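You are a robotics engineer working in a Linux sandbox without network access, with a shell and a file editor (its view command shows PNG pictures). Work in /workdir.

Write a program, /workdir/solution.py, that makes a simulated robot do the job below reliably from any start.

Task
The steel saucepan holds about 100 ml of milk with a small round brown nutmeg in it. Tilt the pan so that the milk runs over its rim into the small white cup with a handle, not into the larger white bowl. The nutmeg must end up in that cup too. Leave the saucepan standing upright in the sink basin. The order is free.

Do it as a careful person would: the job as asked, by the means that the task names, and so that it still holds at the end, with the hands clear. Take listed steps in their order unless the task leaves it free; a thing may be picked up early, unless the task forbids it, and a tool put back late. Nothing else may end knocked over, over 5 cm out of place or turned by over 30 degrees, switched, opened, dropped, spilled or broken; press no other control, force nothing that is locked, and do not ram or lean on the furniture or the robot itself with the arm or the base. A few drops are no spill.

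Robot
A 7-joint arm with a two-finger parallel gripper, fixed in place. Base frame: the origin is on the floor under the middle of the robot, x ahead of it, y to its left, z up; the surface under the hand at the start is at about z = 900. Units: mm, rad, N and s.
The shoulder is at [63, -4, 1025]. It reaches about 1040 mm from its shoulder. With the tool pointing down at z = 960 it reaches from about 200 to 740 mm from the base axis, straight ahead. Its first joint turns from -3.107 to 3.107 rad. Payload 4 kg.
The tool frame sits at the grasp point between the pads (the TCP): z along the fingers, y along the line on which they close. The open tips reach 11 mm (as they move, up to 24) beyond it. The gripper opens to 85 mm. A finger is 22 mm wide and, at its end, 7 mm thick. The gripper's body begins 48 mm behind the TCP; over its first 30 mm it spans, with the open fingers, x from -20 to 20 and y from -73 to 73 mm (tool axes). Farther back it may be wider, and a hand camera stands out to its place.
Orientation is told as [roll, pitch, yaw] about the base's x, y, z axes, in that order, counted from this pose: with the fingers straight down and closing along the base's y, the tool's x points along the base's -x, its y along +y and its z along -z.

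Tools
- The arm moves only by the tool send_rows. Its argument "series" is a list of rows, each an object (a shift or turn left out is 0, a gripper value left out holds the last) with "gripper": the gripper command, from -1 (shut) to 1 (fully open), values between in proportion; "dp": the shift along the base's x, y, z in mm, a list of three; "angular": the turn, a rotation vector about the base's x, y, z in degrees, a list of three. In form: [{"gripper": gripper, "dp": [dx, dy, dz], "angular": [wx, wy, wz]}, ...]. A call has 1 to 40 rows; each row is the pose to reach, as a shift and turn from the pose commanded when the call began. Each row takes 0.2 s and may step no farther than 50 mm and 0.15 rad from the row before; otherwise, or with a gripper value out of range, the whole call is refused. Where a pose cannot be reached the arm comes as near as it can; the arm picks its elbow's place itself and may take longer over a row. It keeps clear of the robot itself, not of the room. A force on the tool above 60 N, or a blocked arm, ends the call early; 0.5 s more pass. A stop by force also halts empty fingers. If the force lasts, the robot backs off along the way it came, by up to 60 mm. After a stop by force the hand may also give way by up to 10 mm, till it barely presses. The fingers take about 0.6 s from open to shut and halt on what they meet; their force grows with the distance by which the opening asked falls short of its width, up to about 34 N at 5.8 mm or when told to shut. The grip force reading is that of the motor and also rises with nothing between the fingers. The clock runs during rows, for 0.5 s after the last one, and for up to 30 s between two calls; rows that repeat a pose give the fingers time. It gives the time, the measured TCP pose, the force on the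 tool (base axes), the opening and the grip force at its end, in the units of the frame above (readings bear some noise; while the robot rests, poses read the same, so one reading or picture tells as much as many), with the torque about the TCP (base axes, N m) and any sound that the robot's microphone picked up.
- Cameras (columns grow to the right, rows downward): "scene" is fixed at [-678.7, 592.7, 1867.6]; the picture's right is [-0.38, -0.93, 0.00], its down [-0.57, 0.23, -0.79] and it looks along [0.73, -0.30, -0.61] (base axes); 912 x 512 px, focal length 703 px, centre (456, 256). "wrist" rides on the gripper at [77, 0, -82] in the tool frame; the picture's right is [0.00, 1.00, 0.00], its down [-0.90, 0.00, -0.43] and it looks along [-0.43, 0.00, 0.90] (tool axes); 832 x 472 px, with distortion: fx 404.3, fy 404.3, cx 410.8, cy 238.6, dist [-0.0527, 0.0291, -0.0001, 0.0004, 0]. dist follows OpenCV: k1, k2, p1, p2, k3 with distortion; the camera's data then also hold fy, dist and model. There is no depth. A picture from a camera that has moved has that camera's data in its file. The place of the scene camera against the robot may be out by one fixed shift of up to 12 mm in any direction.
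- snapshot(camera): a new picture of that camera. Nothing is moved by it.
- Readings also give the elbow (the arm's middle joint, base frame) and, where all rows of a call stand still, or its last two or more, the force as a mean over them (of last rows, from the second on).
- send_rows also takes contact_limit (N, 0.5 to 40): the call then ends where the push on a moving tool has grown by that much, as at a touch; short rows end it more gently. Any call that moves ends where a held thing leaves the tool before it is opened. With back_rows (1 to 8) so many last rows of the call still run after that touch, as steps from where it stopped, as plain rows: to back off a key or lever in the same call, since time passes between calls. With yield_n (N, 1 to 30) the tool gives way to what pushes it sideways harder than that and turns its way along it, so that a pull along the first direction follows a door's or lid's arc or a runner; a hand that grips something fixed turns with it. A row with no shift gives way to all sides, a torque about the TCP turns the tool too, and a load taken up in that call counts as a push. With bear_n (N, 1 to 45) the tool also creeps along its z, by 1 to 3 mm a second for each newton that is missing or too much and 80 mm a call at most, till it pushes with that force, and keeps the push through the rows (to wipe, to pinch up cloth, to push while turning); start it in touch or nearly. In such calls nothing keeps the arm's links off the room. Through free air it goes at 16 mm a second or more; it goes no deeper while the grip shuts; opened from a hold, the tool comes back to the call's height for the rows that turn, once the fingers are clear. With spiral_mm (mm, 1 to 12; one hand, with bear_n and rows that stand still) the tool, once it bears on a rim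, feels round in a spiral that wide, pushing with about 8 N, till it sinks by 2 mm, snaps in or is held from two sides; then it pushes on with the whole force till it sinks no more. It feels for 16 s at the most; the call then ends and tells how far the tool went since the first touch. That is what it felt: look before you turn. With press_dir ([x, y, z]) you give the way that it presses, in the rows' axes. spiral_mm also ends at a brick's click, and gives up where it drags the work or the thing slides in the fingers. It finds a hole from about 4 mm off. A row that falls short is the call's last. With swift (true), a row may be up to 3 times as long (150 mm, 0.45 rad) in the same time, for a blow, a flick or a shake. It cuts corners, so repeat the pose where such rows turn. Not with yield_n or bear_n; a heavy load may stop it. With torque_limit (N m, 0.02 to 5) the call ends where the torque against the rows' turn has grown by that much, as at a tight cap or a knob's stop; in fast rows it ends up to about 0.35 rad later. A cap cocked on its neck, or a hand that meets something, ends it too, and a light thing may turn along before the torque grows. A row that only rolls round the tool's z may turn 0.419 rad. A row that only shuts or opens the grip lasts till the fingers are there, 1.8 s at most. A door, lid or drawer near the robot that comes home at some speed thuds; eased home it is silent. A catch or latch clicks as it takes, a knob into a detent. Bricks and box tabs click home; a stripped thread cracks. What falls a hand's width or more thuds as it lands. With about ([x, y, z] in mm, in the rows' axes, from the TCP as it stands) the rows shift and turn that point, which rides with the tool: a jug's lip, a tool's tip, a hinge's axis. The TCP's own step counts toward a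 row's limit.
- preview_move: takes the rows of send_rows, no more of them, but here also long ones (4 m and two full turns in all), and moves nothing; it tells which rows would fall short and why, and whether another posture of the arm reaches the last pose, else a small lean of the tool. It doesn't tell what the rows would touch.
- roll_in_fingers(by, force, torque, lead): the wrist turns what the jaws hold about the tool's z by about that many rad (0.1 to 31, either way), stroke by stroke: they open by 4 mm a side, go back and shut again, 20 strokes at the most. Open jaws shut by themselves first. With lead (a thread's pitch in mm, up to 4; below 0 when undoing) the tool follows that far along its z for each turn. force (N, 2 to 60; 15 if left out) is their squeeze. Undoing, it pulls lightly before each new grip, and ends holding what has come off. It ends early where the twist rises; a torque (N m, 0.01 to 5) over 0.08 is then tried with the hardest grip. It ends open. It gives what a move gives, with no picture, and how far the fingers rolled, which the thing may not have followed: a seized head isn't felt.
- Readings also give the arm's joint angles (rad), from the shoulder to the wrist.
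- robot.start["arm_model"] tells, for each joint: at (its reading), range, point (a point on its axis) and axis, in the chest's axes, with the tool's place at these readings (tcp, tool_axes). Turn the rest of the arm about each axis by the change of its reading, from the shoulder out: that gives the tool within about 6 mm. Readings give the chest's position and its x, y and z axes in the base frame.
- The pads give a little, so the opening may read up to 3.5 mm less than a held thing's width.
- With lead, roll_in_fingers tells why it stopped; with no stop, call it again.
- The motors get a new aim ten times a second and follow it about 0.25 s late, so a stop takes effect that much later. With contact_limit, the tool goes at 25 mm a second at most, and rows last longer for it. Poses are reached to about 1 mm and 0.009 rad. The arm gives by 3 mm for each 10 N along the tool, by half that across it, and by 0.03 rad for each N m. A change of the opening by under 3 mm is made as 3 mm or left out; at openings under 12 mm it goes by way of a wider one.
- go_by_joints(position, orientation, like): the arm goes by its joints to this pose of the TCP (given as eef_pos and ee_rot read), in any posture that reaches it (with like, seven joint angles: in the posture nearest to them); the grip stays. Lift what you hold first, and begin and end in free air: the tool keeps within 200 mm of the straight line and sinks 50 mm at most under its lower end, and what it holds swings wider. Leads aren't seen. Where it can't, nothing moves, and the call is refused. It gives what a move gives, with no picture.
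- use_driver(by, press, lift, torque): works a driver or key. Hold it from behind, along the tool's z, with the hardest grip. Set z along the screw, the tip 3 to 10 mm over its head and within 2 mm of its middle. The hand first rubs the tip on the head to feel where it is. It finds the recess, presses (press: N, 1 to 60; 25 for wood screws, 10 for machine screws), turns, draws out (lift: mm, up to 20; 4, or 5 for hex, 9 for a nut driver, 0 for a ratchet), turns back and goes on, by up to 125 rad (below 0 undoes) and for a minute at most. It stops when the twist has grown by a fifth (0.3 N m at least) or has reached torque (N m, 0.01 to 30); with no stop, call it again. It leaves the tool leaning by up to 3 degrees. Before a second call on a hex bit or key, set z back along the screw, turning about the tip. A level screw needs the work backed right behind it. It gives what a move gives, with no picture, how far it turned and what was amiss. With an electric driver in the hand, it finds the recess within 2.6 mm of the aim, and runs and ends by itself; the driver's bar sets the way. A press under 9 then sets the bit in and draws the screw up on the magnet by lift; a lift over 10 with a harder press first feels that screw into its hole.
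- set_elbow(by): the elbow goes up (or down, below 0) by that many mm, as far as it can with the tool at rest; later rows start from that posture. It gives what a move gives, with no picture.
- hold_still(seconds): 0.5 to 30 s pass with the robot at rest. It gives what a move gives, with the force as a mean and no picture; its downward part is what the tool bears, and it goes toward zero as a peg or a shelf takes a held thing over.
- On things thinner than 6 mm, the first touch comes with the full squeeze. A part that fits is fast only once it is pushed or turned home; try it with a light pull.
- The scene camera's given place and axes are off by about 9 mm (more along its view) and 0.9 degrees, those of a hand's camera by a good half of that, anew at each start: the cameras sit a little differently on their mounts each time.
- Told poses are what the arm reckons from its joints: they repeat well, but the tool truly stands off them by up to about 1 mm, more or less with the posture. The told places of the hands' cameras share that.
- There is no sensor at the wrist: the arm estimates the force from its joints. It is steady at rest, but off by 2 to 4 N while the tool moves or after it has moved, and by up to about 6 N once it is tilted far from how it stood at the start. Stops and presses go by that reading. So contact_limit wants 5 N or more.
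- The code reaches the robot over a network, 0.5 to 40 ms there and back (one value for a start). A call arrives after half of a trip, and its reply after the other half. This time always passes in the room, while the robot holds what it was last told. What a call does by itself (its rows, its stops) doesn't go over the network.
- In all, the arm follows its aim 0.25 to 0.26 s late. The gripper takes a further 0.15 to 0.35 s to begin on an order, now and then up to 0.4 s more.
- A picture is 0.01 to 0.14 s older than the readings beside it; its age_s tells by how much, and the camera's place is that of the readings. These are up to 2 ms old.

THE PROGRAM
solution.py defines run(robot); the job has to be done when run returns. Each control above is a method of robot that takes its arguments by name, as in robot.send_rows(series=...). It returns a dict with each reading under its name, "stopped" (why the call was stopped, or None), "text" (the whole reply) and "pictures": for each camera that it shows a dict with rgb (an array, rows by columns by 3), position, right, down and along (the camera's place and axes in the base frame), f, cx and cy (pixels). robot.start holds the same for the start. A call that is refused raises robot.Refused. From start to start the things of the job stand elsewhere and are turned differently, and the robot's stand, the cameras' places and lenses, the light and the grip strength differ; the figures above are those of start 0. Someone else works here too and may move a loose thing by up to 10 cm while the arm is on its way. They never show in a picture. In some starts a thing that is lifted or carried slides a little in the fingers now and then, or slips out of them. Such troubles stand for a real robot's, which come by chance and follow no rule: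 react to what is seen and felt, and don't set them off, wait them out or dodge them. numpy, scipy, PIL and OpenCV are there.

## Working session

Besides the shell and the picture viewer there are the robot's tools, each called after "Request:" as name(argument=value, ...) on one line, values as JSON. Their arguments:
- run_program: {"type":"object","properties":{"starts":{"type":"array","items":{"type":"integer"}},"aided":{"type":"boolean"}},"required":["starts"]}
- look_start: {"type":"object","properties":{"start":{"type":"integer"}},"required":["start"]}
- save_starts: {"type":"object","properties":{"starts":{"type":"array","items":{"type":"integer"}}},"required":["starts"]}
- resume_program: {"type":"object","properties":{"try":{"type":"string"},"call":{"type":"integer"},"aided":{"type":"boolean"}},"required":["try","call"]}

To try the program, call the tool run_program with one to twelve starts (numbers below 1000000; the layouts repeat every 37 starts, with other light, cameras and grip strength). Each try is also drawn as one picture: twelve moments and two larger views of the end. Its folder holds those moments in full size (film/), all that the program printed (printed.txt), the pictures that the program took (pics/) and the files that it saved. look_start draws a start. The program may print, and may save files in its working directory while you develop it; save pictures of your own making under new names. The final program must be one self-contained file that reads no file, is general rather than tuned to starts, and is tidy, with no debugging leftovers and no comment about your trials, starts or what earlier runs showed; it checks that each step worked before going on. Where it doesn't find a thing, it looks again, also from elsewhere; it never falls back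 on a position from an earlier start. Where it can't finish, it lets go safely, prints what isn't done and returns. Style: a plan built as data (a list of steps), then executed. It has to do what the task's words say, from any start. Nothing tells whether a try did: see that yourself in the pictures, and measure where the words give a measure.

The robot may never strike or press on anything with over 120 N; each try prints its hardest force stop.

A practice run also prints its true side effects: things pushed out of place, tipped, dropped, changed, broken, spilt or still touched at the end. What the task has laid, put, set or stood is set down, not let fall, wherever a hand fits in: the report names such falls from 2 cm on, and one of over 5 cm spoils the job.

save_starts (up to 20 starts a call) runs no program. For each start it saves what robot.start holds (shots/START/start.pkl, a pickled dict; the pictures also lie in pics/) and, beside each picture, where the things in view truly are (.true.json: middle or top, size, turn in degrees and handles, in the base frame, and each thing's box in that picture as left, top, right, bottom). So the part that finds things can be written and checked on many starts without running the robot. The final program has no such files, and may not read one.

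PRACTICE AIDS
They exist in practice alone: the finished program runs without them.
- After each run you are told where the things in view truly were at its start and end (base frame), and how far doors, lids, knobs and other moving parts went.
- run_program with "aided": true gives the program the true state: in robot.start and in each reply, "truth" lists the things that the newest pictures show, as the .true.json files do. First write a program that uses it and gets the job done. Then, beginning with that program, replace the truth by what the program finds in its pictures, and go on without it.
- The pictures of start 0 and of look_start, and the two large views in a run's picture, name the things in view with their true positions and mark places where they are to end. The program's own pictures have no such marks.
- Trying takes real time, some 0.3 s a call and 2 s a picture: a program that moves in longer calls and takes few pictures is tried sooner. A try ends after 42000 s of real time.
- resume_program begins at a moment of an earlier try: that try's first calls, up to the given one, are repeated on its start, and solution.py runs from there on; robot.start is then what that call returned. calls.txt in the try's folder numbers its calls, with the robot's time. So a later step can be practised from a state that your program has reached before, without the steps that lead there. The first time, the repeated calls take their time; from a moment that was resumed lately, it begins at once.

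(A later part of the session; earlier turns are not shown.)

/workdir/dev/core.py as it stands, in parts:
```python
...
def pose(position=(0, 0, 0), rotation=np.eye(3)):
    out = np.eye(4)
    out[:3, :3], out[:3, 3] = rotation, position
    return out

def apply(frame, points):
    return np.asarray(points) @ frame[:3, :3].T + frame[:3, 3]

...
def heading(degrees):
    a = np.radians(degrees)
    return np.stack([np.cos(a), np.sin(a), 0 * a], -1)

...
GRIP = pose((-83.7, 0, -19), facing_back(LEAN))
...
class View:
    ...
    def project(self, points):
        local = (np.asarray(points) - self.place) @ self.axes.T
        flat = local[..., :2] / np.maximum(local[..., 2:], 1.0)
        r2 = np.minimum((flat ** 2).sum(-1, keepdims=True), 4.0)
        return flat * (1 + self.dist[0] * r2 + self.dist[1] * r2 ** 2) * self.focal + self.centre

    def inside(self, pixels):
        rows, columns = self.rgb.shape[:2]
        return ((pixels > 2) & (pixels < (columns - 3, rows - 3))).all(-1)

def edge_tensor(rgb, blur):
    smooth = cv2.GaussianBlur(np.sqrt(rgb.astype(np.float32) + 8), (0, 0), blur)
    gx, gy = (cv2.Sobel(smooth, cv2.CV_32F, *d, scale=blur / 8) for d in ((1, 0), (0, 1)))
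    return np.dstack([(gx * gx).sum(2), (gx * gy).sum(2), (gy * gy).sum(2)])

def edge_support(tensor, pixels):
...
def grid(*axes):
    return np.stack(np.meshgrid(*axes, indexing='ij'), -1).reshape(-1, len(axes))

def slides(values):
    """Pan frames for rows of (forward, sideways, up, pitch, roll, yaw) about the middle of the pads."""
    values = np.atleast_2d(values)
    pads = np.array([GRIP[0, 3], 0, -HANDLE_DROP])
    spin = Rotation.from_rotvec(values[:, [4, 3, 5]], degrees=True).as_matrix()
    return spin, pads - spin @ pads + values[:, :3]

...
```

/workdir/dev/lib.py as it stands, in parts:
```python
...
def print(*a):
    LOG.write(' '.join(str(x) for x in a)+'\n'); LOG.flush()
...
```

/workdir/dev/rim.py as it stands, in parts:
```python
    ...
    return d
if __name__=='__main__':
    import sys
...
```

```bash
cd /workdir && cat dev/mont.py && cat > dev/snaps.py <<'E'
import pickle,glob,sys,cv2,numpy as np
def load(run,tag):
    return [pickle.load(open(f,'rb')) for f in sorted(glob.glob(f'/workdir/runs/{run}/snap*_{tag}.pkl'))]
RUNS=[r.split('/')[-1] for r in sorted(glob.glob('/workdir/runs/00[89]_start*'))]
def sheet(imgs,out,cols=3,w=620):
    ims=[cv2.resize(i,(w,int(i.shape[0]*w/i.shape[1])),interpolation=cv2.INTER_AREA) for i in imgs]
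    while len(ims)%cols: ims.append(ims[0]*0)
    cv2.imwrite(out,cv2.cvtColor(np.vstack([np.hstack(ims[i:i+cols]) for i in range(0,len(ims),cols)]),cv2.COLOR_RGB2BGR))
E
cd dev && python3 -c "
from snaps import *
print(RUNS)
sheet([load(r,t)[-1]['rgb'] for r in ['009_start1','009_start4','009_start26'] for t in ('survey','sink','scan')],'m.png')
"
```

```text
import sys,pickle,cv2,numpy as np,glob
# mont.py out cols width files...
out,cols,w=sys.argv[1],int(sys.argv[2]),int(sys.argv[3])
ims=[]
for f in sys.argv[4:]:
    im=pickle.load(open(f,'rb'))['rgb'][:,:,::-1].copy() if f.endswith('pkl') else cv2.imread(f)
    im=cv2.resize(im,(w,int(w*472/832)),interpolation=cv2.INTER_AREA)
    cv2.putText(im,f.split('/')[-1][:14] if len(set(x.rsplit('/',1)[0] for x in sys.argv[4:]))==1 else f.split('/')[1]+' '+f.split('/')[-1][:8],(5,18),0,0.55,(0,255,255),1); ims.append(im)
while len(ims)%cols: ims.append(ims[0]*0)
cv2.imwrite(out,np.vstack([np.hstack(ims[i:i+cols]) for i in range(0,len(ims),cols)]))
['008_start0', '008_start3', '009_start1', '009_start16', '009_start19', '009_start26', '009_start27', '009_start29', '009_start34', '009_start4', '009_start6', '009_start8']
```

View /workdir/dev/m.png

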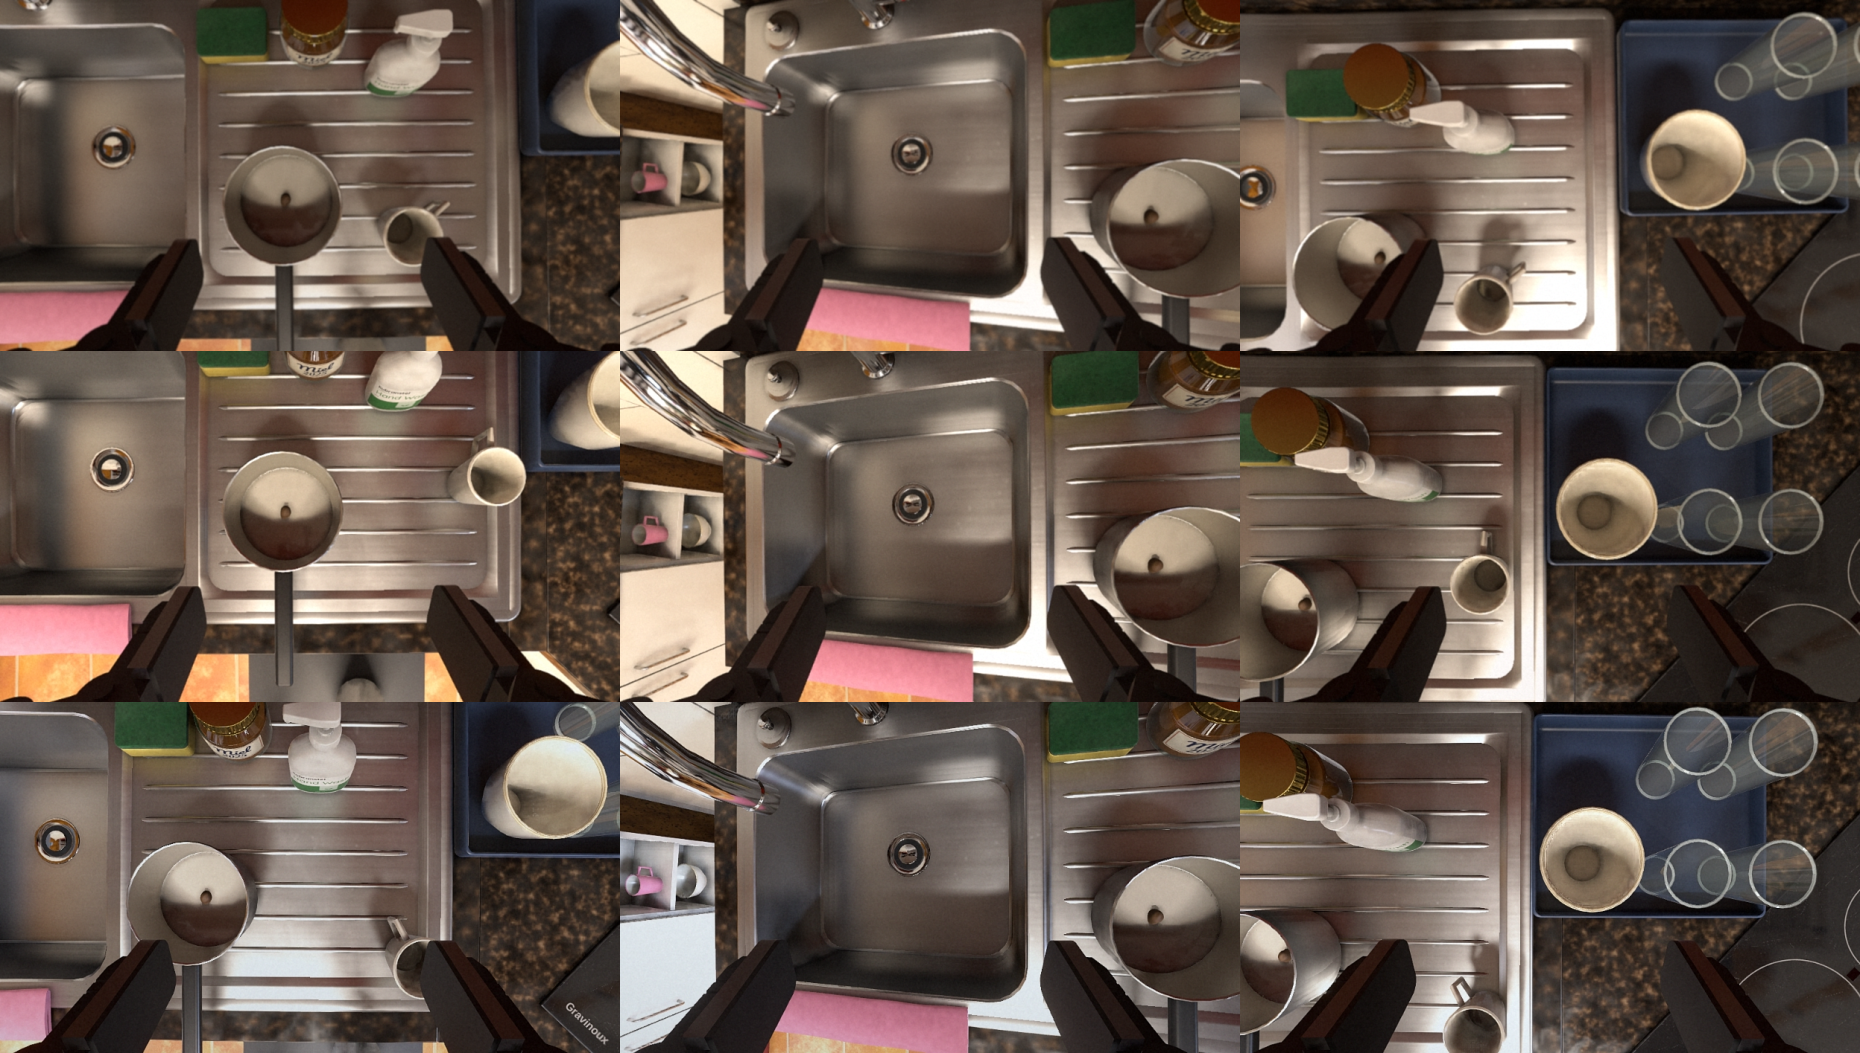

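```bash
cd /workdir/dev && python3 -c "
from snaps import *
sheet([load(r,t)[-1]['rgb'] for r in ['009_start1','009_start6','009_start29','009_start34'] for t in ('lookcup','back','placed')],'m.png')
"
```

```text
(no output)
```

View /workdir/dev/m.png

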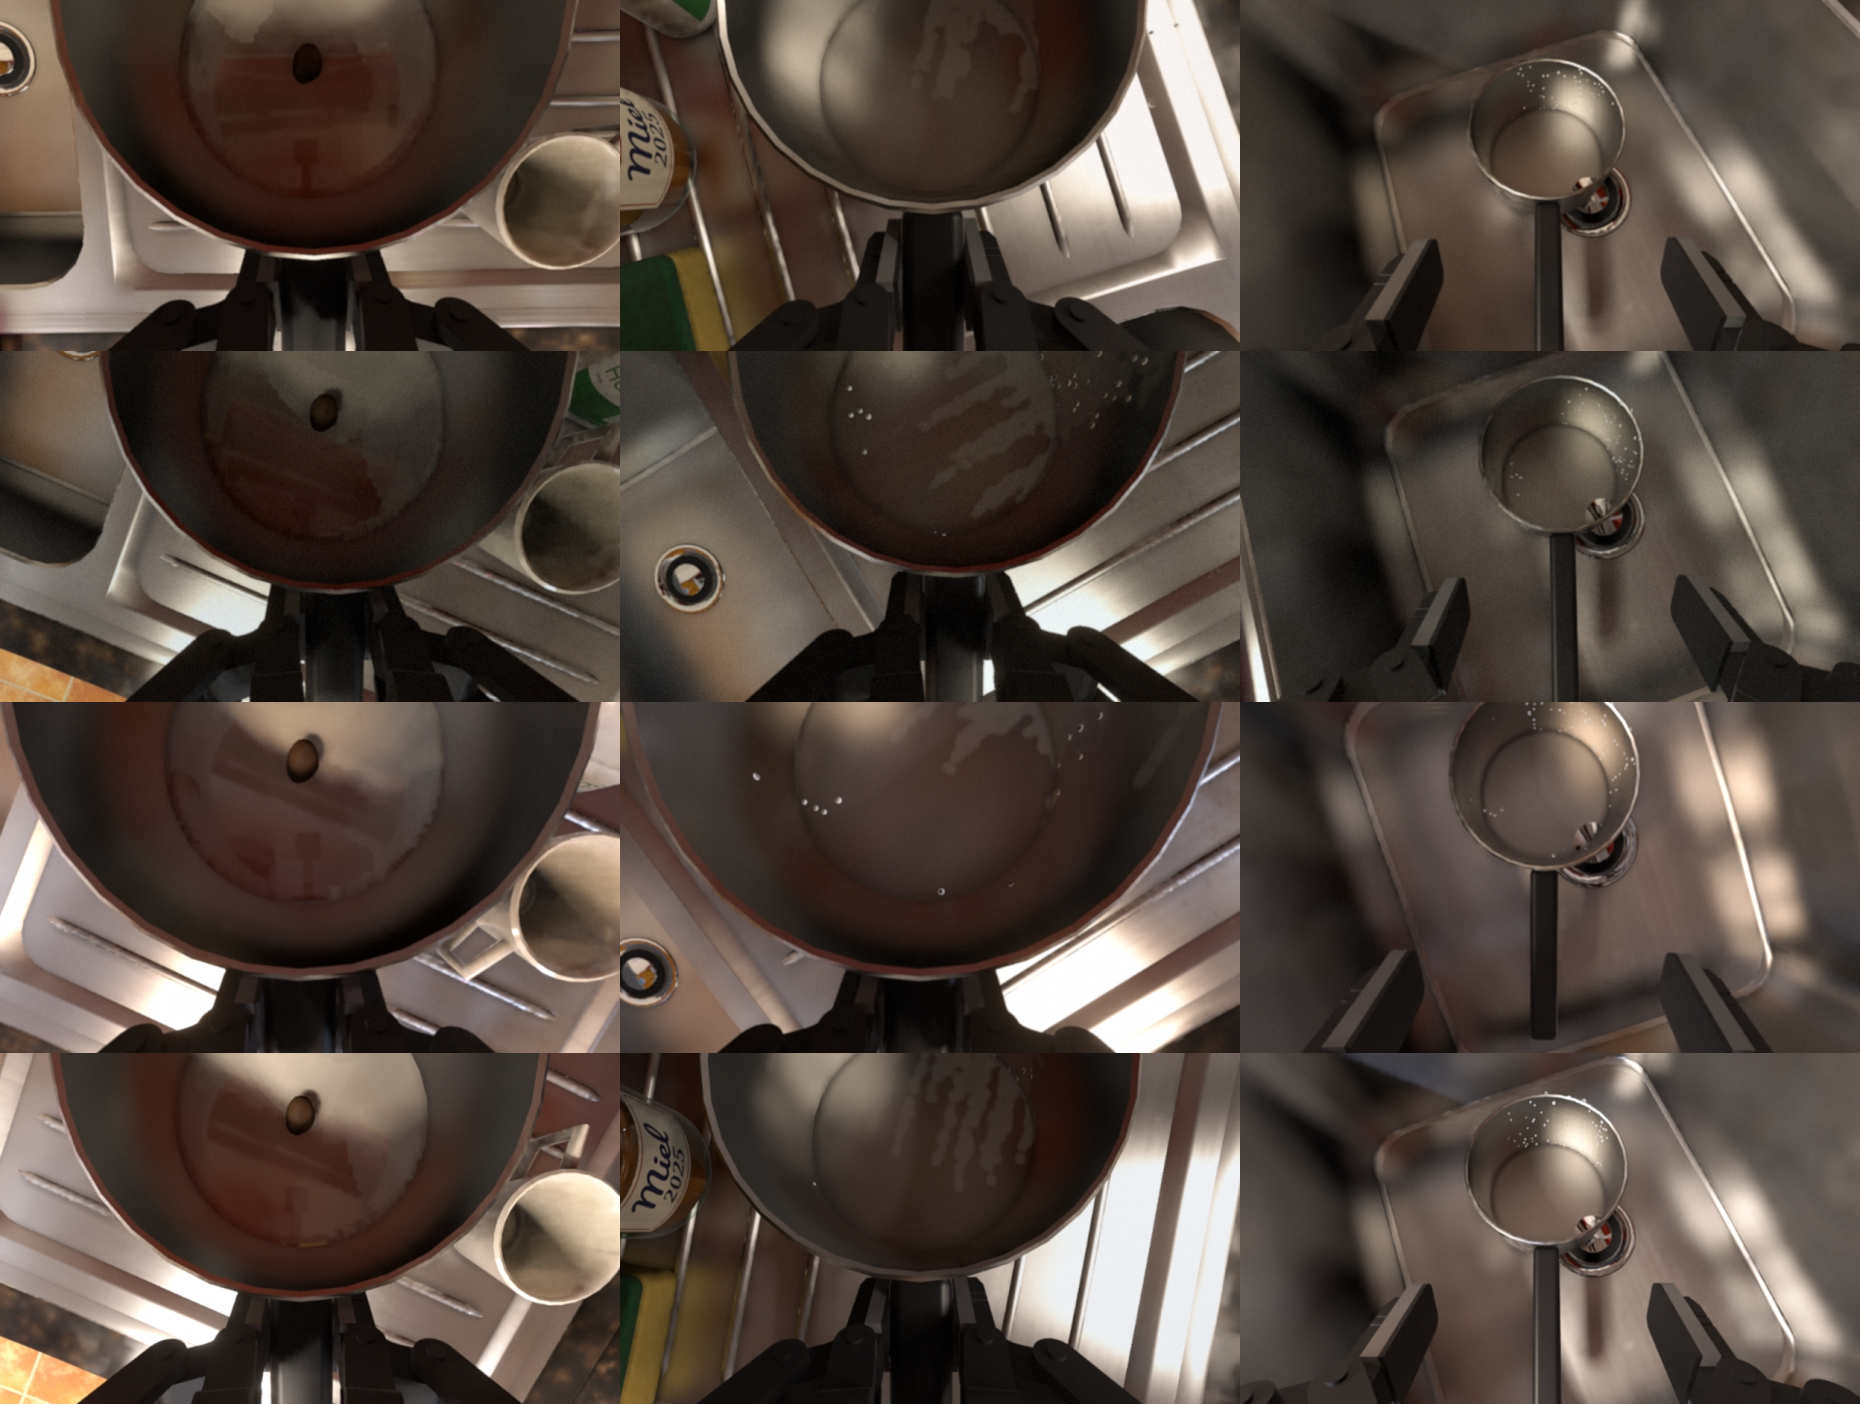

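```bash
cd /workdir/dev && cat >> snaps.py <<'E'
exec(open('/workdir/dev/core.py').read())
def view(s,offset=None):
    return View(s,pose(s['p'],s['R']),np.asarray(s['offset'] if offset is None else offset,float))
def truth(s,name):
    return next((t for t in s['truth'] if t['name']==name),None)
def start_truth(run):
    import json
    out={}
    for f in sorted(glob.glob(f'/workdir/runs/{run}/snap*.pkl'))[:10][::-1]:
        for t in pickle.load(open(f,'rb'))['truth']: out[t['name']]=t
    return out
def tcup(T):
    t=T['cup']; return np.array(t['centre'])*[1,1,0]+[0,0,971]-15.5*heading(t['yaw'])
def top(v,c,half,res=1.0):
    g=grid(np.arange(half,-half-.01,-res),np.arange(half,-half-.01,-res),[0])+c
    n=int(len(g)**.5); return cv2.remap(v.rgb,v.project(g).reshape(n,n,2).astype(np.float32),None,cv2.INTER_LINEAR)
E
python3 -c "
from snaps import *
ims=[]
for r in ['009_start4','009_start27']:
    T=start_truth(r); px,py=T['saucepan']['centre'][:2]; off=load(r,'up')[0]['offset']; print(r,off)
    v=view(load(r,'sink')[0],off)
    ims+=[top(v,np.array([px+140,py+360,900]),300),top(v,np.array([px+140,py+360,732]),300)]
    v=view(load(r,'cup')[0],off); ims.append(top(v,tcup(T),75,.25))
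print(T.keys()); print(T['saucepan'],T['cup'])
sheet(ims,'m.png',3,601)
"
```

```text
009_start4 [-2.46087498 -5.51213275  2.3950821 ]
009_start27 [-1.30010271  0.42874661 -0.54933135]
dict_keys(['saucepan', 'cup', 'sink bowl inside', 'nutmeg', 'soap dispenser pump', 'soap dispenser', 'lid', 'honey jar', 'cutlery drawer', 'sponge', 'pink cloth', 'bowl', 'glass', 'draining tray', 'tap spout', 'tap lever'])
{'name': 'saucepan', 'centre': [300.0, 130.0, 940.0], 'size': [280.0, 140.0, 80.0], 'yaw': -180.0, 'tilt': 0, 'foot_top_z': [900.0, 980.0]} {'name': 'cup', 'centre': [342.0, -125.0, 935.0], 'size': [100.0, 68.0, 71.0], 'yaw': 175.0, 'tilt': 0, 'foot_top_z': [900.0, 971.0]}
```

View /workdir/dev/m.png

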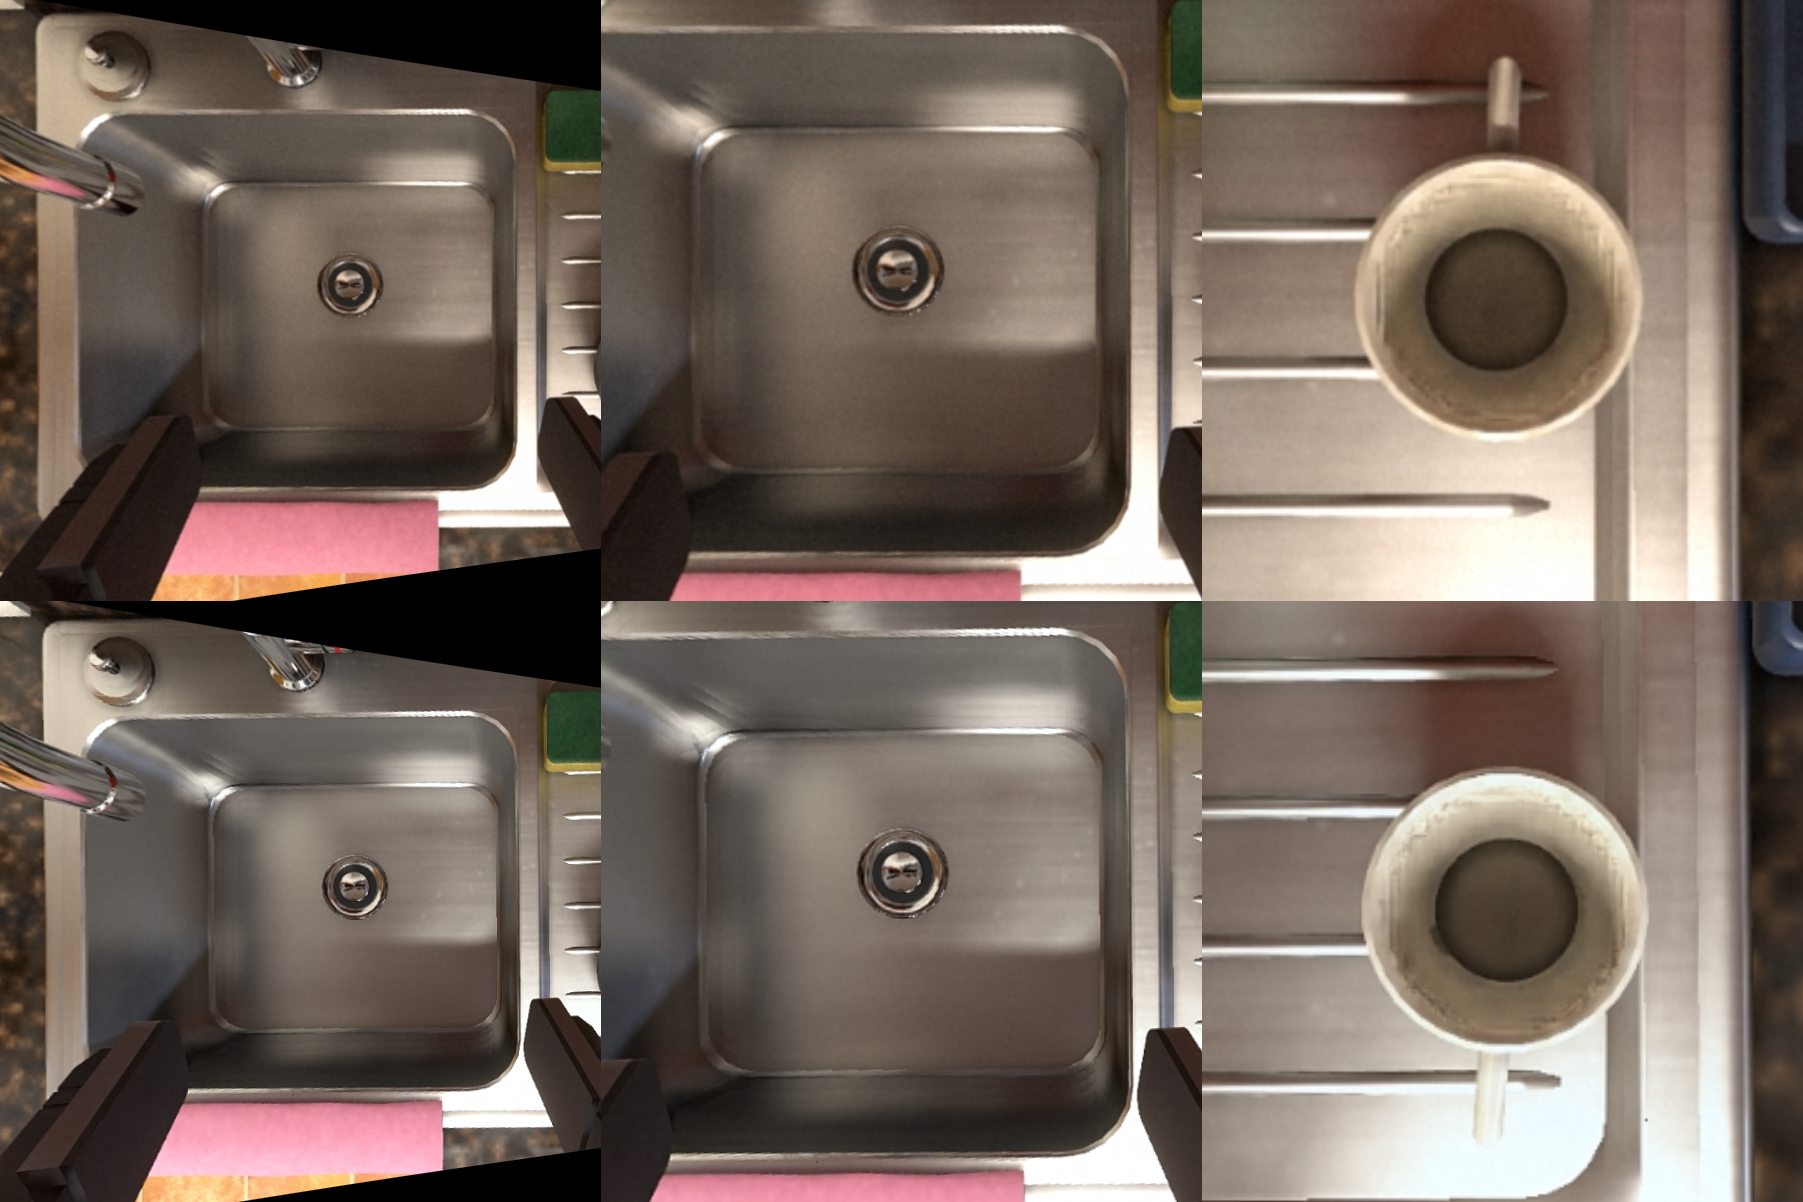

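```bash
cd /workdir/dev
cat > p1.py <<'E'
from snaps import *
import time
def ring(radius,count=48): return heading(np.arange(count)*360/count)*radius
def rounded(a,b,r):
    ang=np.arange(0,360,3.); d=heading(ang); pts=np.sign(np.round(heading(ang+1e-3),9))*[a-r,b-r,0]+d*r
    s=np.r_[0,np.cumsum(np.linalg.norm(np.diff(np.vstack([pts,pts[:1]]),axis=0),axis=1))]
    t=np.linspace(0,s[-1],81)[:-1]
    return np.stack([np.interp(t,s[:-1],pts[:,k],period=s[-1]) for k in range(3)],1)
def support(v,tensor,curves,places):
    total=0
    for c in curves:
        out=[]
        for part in np.array_split(places,len(places)//4000+1):
            px=v.project(part[:,None]+c); seen=v.inside(px)
            out.append((edge_support(tensor,px)*seen).sum(-1)/np.maximum(seen.sum(-1),0.7*len(c)))
        total=total+np.concatenate(out)
    return total/len(curves)
def cands(v,curves,z,n=4):
    P=grid(np.arange(200,750,3.),np.arange(-350,800,3.),[z]); P=P[v.inside(v.project(P))]
    s=support(v,edge_tensor(v.rgb,1.8),curves,P); out=[]
    for _ in range(n):
        i=s.argmax(); out.append((P[i],s[i])); s=np.where(np.linalg.norm(P-P[i],axis=1)<25,0,s)
    return out
DR=np.array([28,0,-168])
if __name__=='__main__':
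  for r in RUNS:
    T=start_truth(r); px,py=T['saucepan']['centre'][:2]
    for tag in ('survey',):
      v=view(load(r,tag)[-1],np.zeros(3)); t0=time.time()
      for name,curves,z,true in (('pan',[ring(68.5)],980,[px+70,py,980]),('cup',[ring(34.5,32)],971,tcup(T)),('sink',[rounded(188,218,45),ring(32,24)+DR,ring(44,24)+DR],900,[px+140,py+360,900])):
        print(r[4:],tag,name,' | '.join('%4.0f %.2f'%(np.linalg.norm(p-true),s) for p,s in cands(v,curves,z)))
      print(round(time.time()-t0,1))
E
python3 p1.py
```

```text
start0 survey pan    4 0.72 |  427 0.56 |  355 0.54 |  409 0.47
start0 survey cup    2 0.77 |  209 0.60 |  245 0.54 |  164 0.52
start0 survey sink  635 0.51 |  446 0.40 |  460 0.40 |  590 0.40
1.2
start3 survey pan    3 0.79 |  346 0.45 |   48 0.41 |  348 0.40
start3 survey cup    3 0.87 |  217 0.57 |  175 0.52 |  288 0.49
start3 survey sink    9 0.67 |  594 0.50 |  621 0.44 |  303 0.41
1.1
start1 survey pan    4 0.81 |  345 0.45 |  399 0.45 |  245 0.44
start1 survey cup    8 0.63 |  210 0.56 |  269 0.53 |  201 0.51
start1 survey sink    3 0.68 |  617 0.46 |  497 0.40 |  486 0.38
1.1
start16 survey pan    4 0.77 |  432 0.61 |  347 0.49 |  386 0.45
start16 survey cup    3 0.83 |  145 0.57 |  488 0.54 |  323 0.54
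start16 survey sink    4 0.67 |  686 0.48 |  473 0.44 |  463 0.42
1.1
start19 survey pan    4 0.84 |  439 0.61 |  461 0.50 |  407 0.45
start19 survey cup    8 0.88 |  196 0.58 |  348 0.58 |  126 0.53
start19 survey sink    6 0.64 |  692 0.51 |  451 0.43 |  460 0.40
1.1
start26 survey pan    9 0.58 |  441 0.56 |  424 0.49 |  364 0.46
start26 survey cup  489 0.62 |    2 0.61 |  225 0.55 |  275 0.54
start26 survey sink  447 0.44 |  451 0.37 |  486 0.37 |  449 0.36
1.1
start27 survey pan    1 0.81 |  350 0.50 |  399 0.45 |  351 0.44
start27 survey cup    5 0.86 |  213 0.56 |  176 0.54 |  148 0.52
start27 survey sink    0 0.66 |  763 0.44 |  495 0.42 |  483 0.39
1.1
start29 survey pan    6 0.81 |  245 0.47 |  351 0.45 |  404 0.44
start29 survey cup    2 0.85 |  201 0.62 |   93 0.54 |  237 0.51
start29 survey sink    9 0.67 |  633 0.49 |  657 0.39 |  497 0.37
1.1
start34 survey pan    1 0.72 |  421 0.57 |  358 0.53 |  406 0.43
start34 survey cup    1 0.84 |  218 0.58 |  157 0.54 |  150 0.54
start34 survey sink  646 0.53 |  460 0.41 |  446 0.40 |  673 0.39
1.1
start4 survey pan    4 0.85 |  237 0.49 |  342 0.47 |  355 0.47
start4 survey cup    8 0.88 |  161 0.62 |  141 0.56 |  251 0.56
start4 survey sink    1 0.68 |  753 0.42 |  498 0.39 |  455 0.38
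1.1
start6 survey pan   11 0.67 |  298 0.47 |  325 0.43 |  453 0.41
start6 survey cup   11 0.76 |  337 0.55 |  247 0.52 |  120 0.49
start6 survey sink   17 0.59 |  537 0.49 |  452 0.43 |  479 0.42
1.1
start8 survey pan    2 0.82 |  411 0.47 |  258 0.46 |  348 0.44
start8 survey cup    7 0.89 |  224 0.55 |  319 0.53 |  112 0.51
start8 survey sink    7 0.65 |  678 0.45 |  464 0.44 |  295 0.42
1.0
```

```bash
cd /workdir/dev && cat > p2.py <<'E'
from snaps import *
import time
def rays(v,step=2):
    rows,cols=v.rgb.shape[:2]
    px=grid(np.arange(0,rows,step)+.5,np.arange(0,cols,step)+.5)[:,::-1]
    K=np.array([[v.focal[0],0,v.centre[0]],[0,v.focal[1],v.centre[1]],[0,0,1]])
    flat=cv2.undistortPoints(px[:,None].copy(),K,v.dist)[:,0]
    return (np.c_[flat,np.ones(len(flat))]@v.axes).reshape(rows//step,cols//step,3)
def relief(views,heights=np.arange(880,1150,4.)):
    ref,*others=views
    d=rays(ref); d/=-d[...,2:]
    box=lambda a: cv2.blur(a,(7,7))
    grey=[cv2.GaussianBlur(np.sqrt(v.rgb.astype(np.float32).mean(2)+8),(0,0),1.0) for v in views]
    def sample(v,g,pts): return cv2.remap(g,v.project(pts).astype(np.float32),None,cv2.INTER_LINEAR,borderMode=cv2.BORDER_CONSTANT)
    a=sample(ref,grey[0],ref.place+100*d); ma=box(a); va=box(a*a)-ma*ma
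    vol=[]
    for z in heights:
        pts=ref.place+(ref.place[2]-z)*d; sims=[]
        for v,g in zip(others,grey[1:]):
            b=sample(v,g,pts); mb=box(b); vb=box(b*b)-mb*mb
            sims.append(2*(box(a*b)-ma*mb)/(va+vb+(ma-mb)**2*0.1+0.01))
        vol.append(np.sort(sims,0)[1:].mean(0))
    vol=np.array(vol); k=vol.argmax(0); best=vol.max(0); z=heights[k]
    rival=np.where(np.abs(heights[:,None,None]-z)>16,vol,-1).max(0)
    return ref.place+(ref.place[2]-z)[...,None]*d,best,rival
if __name__=='__main__':
  out={}
  for r in RUNS:
    off=load(r,'up')[0]['offset']; vs=[view(s,off) for s in load(r,'scan')][::-1]
    t0=time.time(); out[r]=relief(vs); print(r,time.time()-t0)
  pickle.dump(out,open('/tmp/relief.pkl','wb'))
E
python3 p2.py | tail -2; cat > p3.py <<'E'
from snaps import *
out=pickle.load(open('/tmp/relief.pkl','rb')); ims=[]
for r in RUNS:
    P,best,rival=out[r]; T=start_truth(r); px,py=T['saucepan']['centre'][:2]
    ok=(best>0.75)&(best-rival>0.1)&(P[...,2]>918)
    Q=P[ok]; n=cKDTree(Q).query_ball_point(Q,8,return_length=True); Q=Q[n>=12]
    im=np.zeros((460,620,3),np.uint8)+40
    to=lambda x,y:(int(py+100-y),int(px+400-x))
    col=cv2.applyColorMap(np.arange(256,dtype=np.uint8)[None],cv2.COLORMAP_JET)[0][:,::-1]
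    for q in Q[np.argsort(Q[:,2])]: cv2.circle(im,to(*q[:2]),1,col[int(np.clip((q[2]-900)*1.2,0,255))].tolist(),-1)
    c=tcup(T)
    for x,y,a,b in((px+70,py,70,70),(c[0],c[1],35,35),(px+240,py-150,25,39),(px+300,py-40,45,45),(px+200,py-401,55,55)): cv2.ellipse(im,to(x,y),(b,a),0,0,360,(255,255,255),1)
    cv2.putText(im,r,(5,450),0,.6,(255,255,0),1); ims.append(im)
sheet(ims,'m.png',4,480)
E
python3 p3.py
```

```text
009_start6 2.049853801727295
009_start8 2.150007963180542
```

View /workdir/dev/m.png

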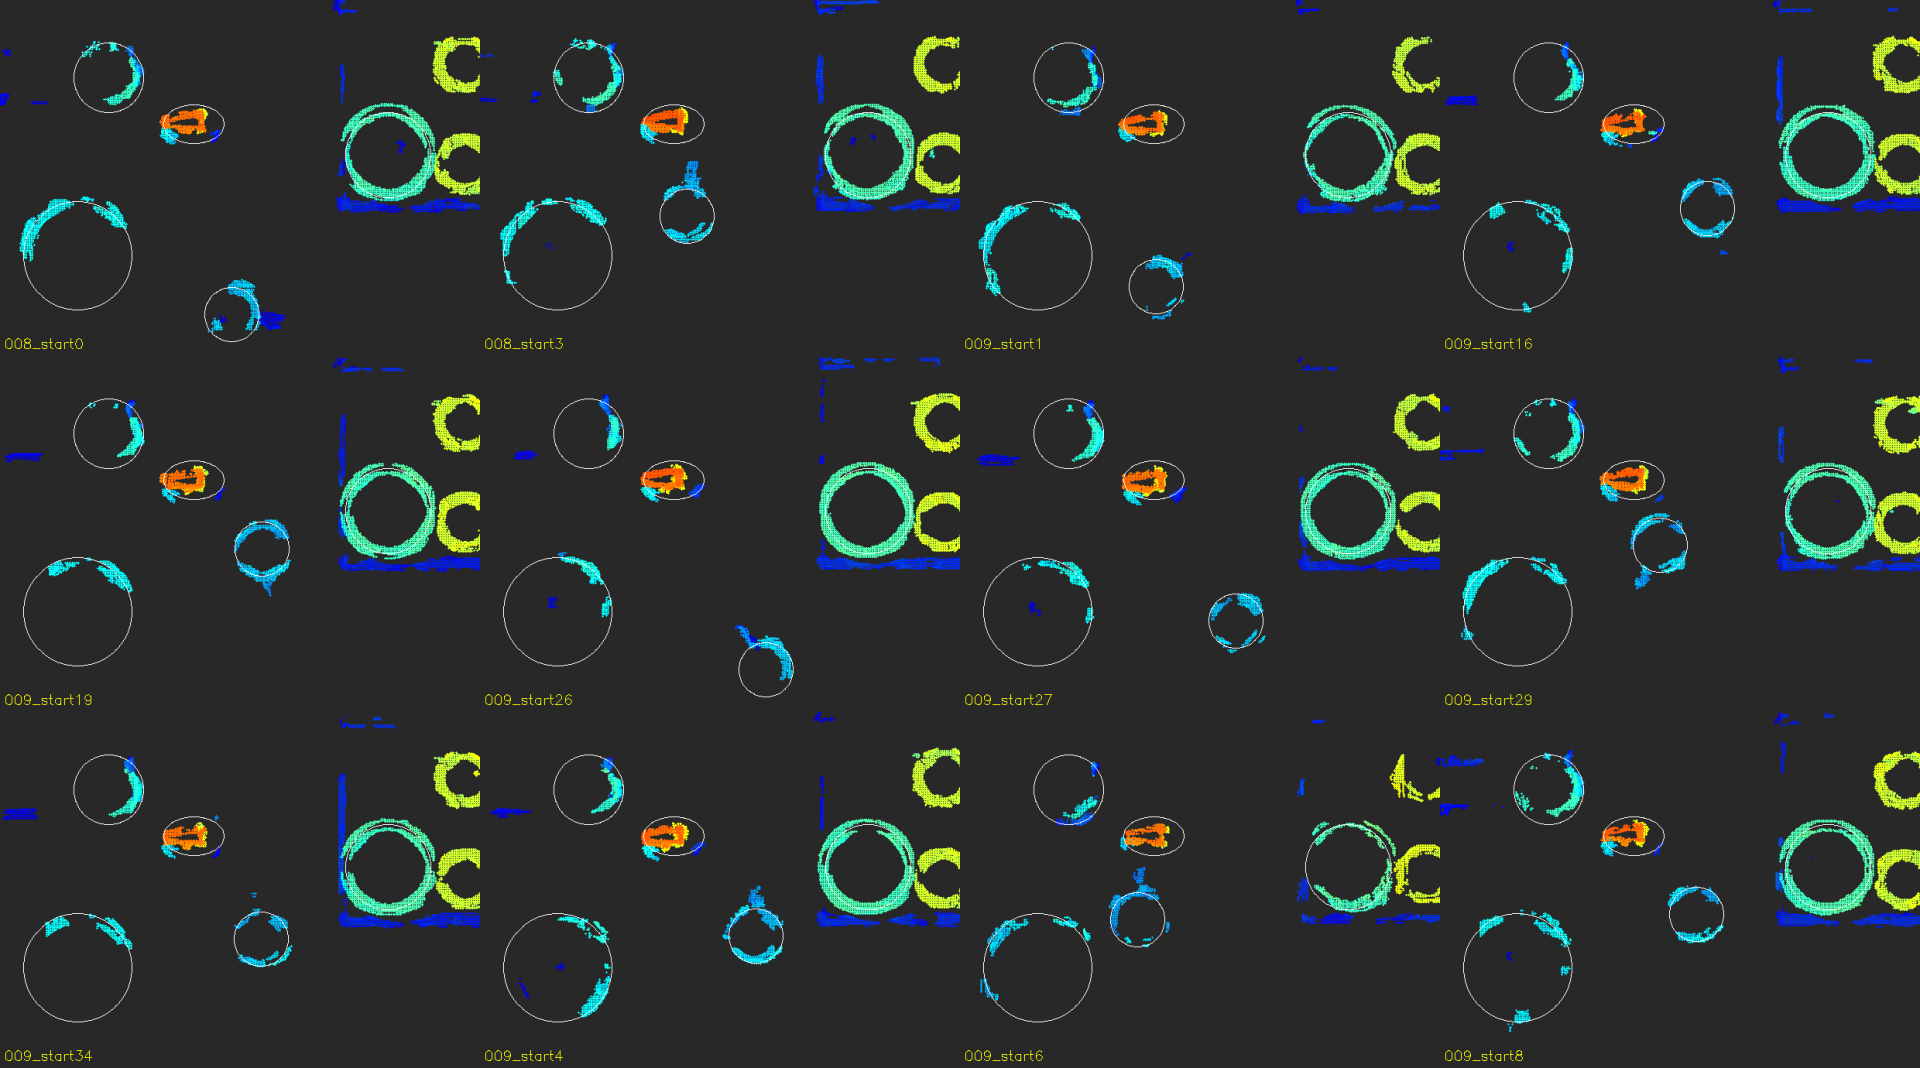

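```bash
cd /workdir/dev && sed -i 's/(best>0.75)&(best-rival>0.1)/(best>0.55)\&(best-rival>0.08)/' p3.py && python3 p3.py
```

```text
(no output)
```

View /workdir/dev/m.png

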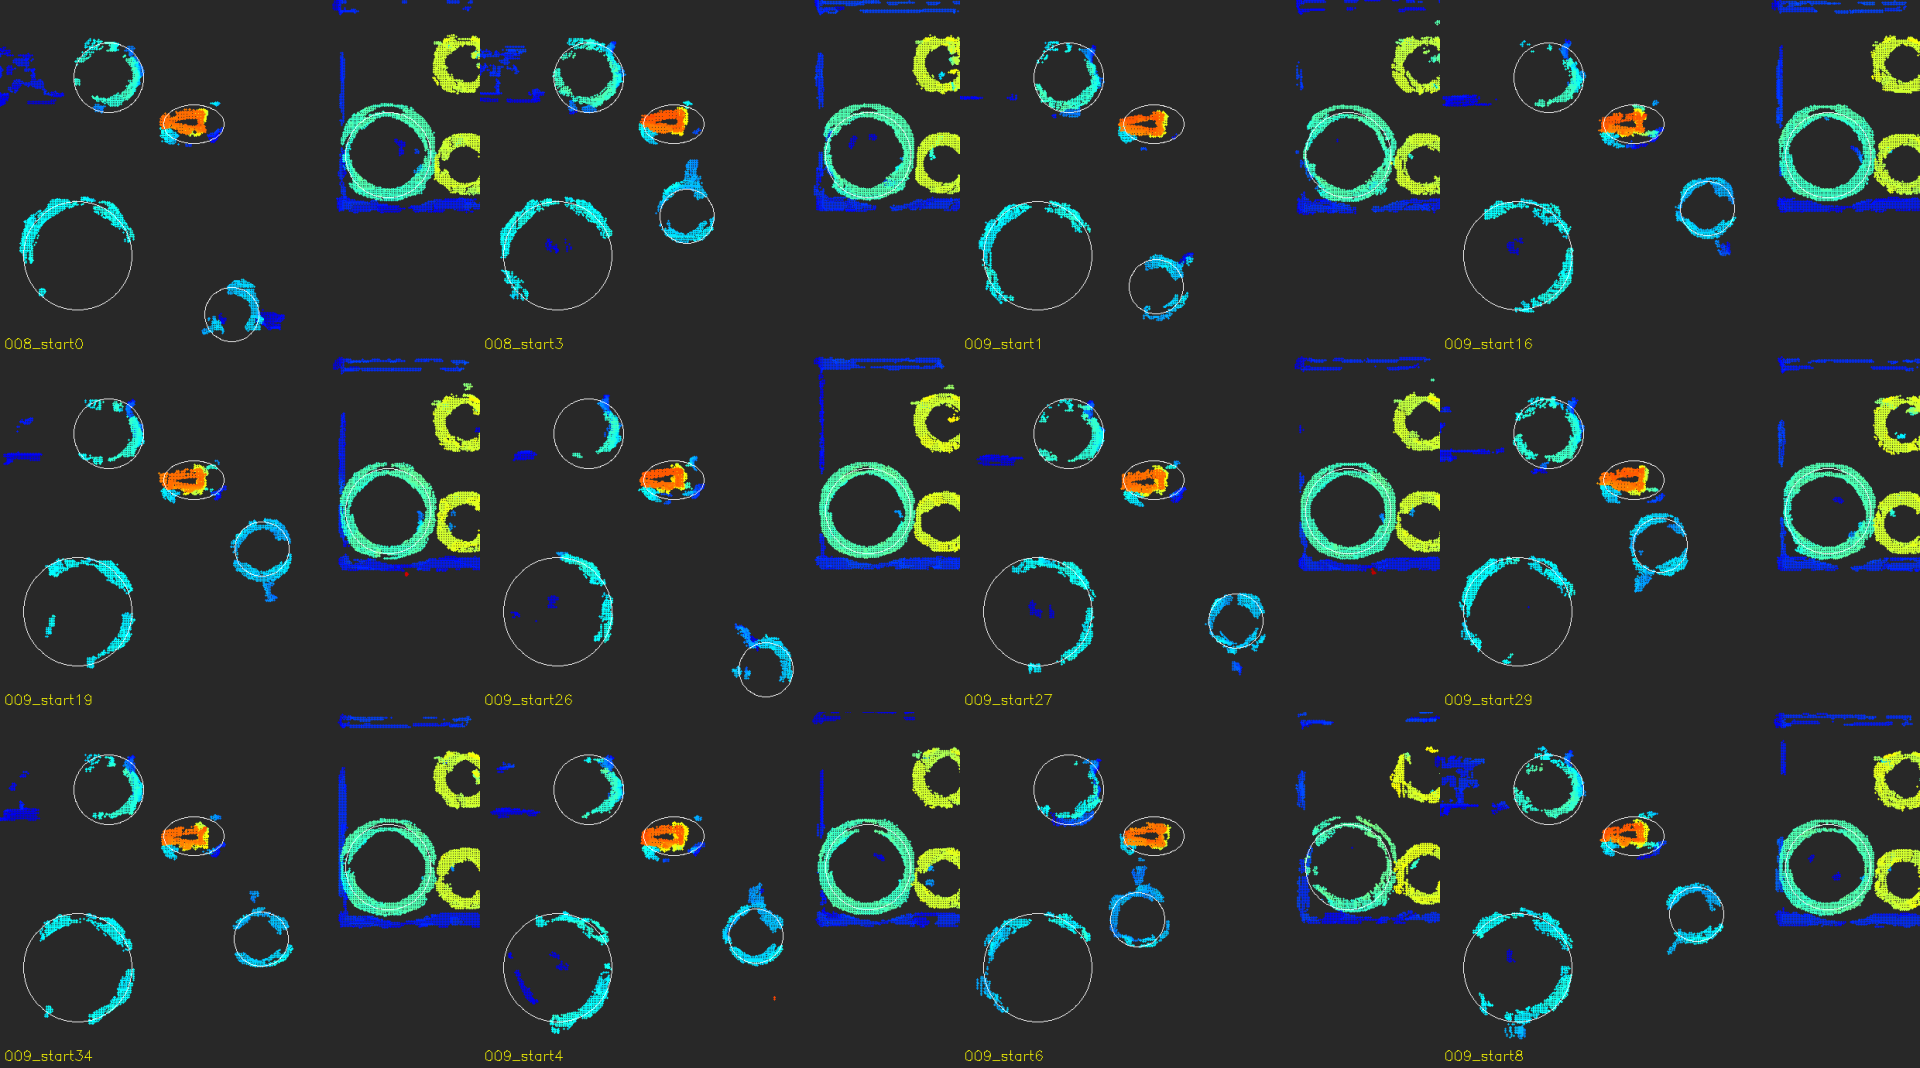

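```bash
cd /workdir/dev && cat > p4.py <<'E'
from snaps import *
from scipy.optimize import least_squares
def true_slide(s):
    t=truth(s,'saucepan')
    if not t: return None
    nominal=pose(s['p'],s['R'])@np.linalg.inv(GRIP)
    def res(v):
        sp,m=slides([v[0],0,v[1],v[2],0,0]); P=nominal@pose(m[0],sp[0])
        return np.r_[apply(P,(-70,0,-40))-t['centre'],1.5*(np.degrees(np.arccos(min(1,P[2,2])))-t['tilt'])]
    r=min((least_squares(res,[0,0,p0]) for p0 in(-10,5,20)),key=lambda r:r.cost+1e-3*(r.x**2).sum())
    return r.x,np.abs(r.fun).max()
if __name__=='__main__':
  for r in RUNS:
    print(r[4:].ljust(8),end=' ')
    for f in sorted(glob.glob(f'../runs/{r}/snap*.pkl'))[10:]:
        s=pickle.load(open(f,'rb'))
        if s['width']>30 or s['tag'] in('t112','t105','mid','low','down'): continue
        x=true_slide(s)
        print(s['tag'][:5],'-' if x is None else '%.0f,%.0f,%.0f'%tuple(x[0]),end=' | ')
    print()
E
python3 p4.py
```

```text
start0   shut -0,-0,-0 | up -1,-0,-0 | lookc -1,1,0 | start -1,-0,-1 | t45 -0,0,-0 | t55 -0,-1,0 | t92 0,0,0 | t102 -0,-0,0 | t107 -1,-0,-0 | t118 0,0,0 | back 4,-5,-4 | overs 7,-4,-1 | 
start3   shut 0,-0,0 | up 0,-0,0 | lookc 0,0,0 | start -0,0,0 | t45 0,-0,1 | t55 0,-0,0 | t92 -0,0,-0 | t102 0,1,1 | t107 0,-0,0 | t118 -1,0,-1 | back -0,0,0 | overs -1,-0,-0 | 
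start1   shut -1,0,-0 | up 0,0,0 | lookc -0,0,0 | start 0,-2,-0 | t45 2,-1,4 | t55 4,-3,7 | t92 5,-4,7 | t118 5,-4,7 | back 10,-7,8 | overs 3,-11,4 | 
start16  shut 0,-0,-0 | up 0,-0,-1 | lookc -1,-0,-0 | start -0,0,0 | t45 0,-1,-0 | t55 -0,-0,-0 | t92 -1,-0,-0 | t118 0,-1,-0 | back 1,-0,-0 | overs -0,0,-0 | 
start19  shut -0,0,0 | up -0,-0,-0 | lookc -1,0,-0 | start 0,0,-1 | t45 0,0,-0 | t55 1,1,1 | t92 0,1,-0 | t118 1,0,1 | back -0,-0,-0 | overs 0,-0,-0 | 
start26  shut -0,-0,0 | up -0,-1,-0 | lookc -0,-1,-0 | start 1,-2,3 | t45 1,-1,3 | t55 1,-2,3 | t92 1,-2,3 | t118 1,-2,3 | back 2,-3,4 | overs -1,-5,-0 | 
start27  shut -0,-0,-0 | up 0,-1,2 | lookc -0,-1,-0 | start 0,-1,2 | t45 0,-2,2 | t55 0,-1,2 | t92 1,-1,2 | t118 0,-1,2 | back 1,-1,2 | overs 1,-1,2 | 
start29  shut 0,0,-0 | up -1,-0,-0 | lookc 0,0,-0 | start -0,0,-0 | t45 -0,-0,-0 | t55 -0,-0,-0 | t92 -0,-0,-1 | t118 -0,0,-0 | back -0,-0,-0 | overs 2,-2,2 | 
start34  shut 0,-0,-0 | up -0,1,0 | lookc 0,0,0 | start -0,1,0 | t45 -0,0,-0 | t55 4,-2,7 | t92 4,-2,6 | t118 4,-2,6 | back 2,-1,5 | overs 3,-3,11 | 
start4   shut -0,-0,0 | up 0,-0,-0 | lookc 0,-0,0 | start 0,-0,0 | t45 -0,-1,-0 | t55 0,-0,0 | t92 -0,-0,-0 | 
start6   shut -0,-0,-0 | up -0,-1,-0 | lookc -1,0,-1 | start -0,-1,-0 | t45 1,-0,4 | t55 2,-0,6 | t92 2,-1,4 | t118 4,-1,-0 | back 5,-2,1 | overs 3,-3,9 | 
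start8   shut 1,-0,0 | up 1,-0,0 | lookc 0,-2,-2 | start -4,-6,-8 | t45 6,-0,13 | t55 7,-0,14 | t92 7,-1,14 | t118 6,-1,13 | back 5,-1,13 | overs 4,-3,12 | 
```

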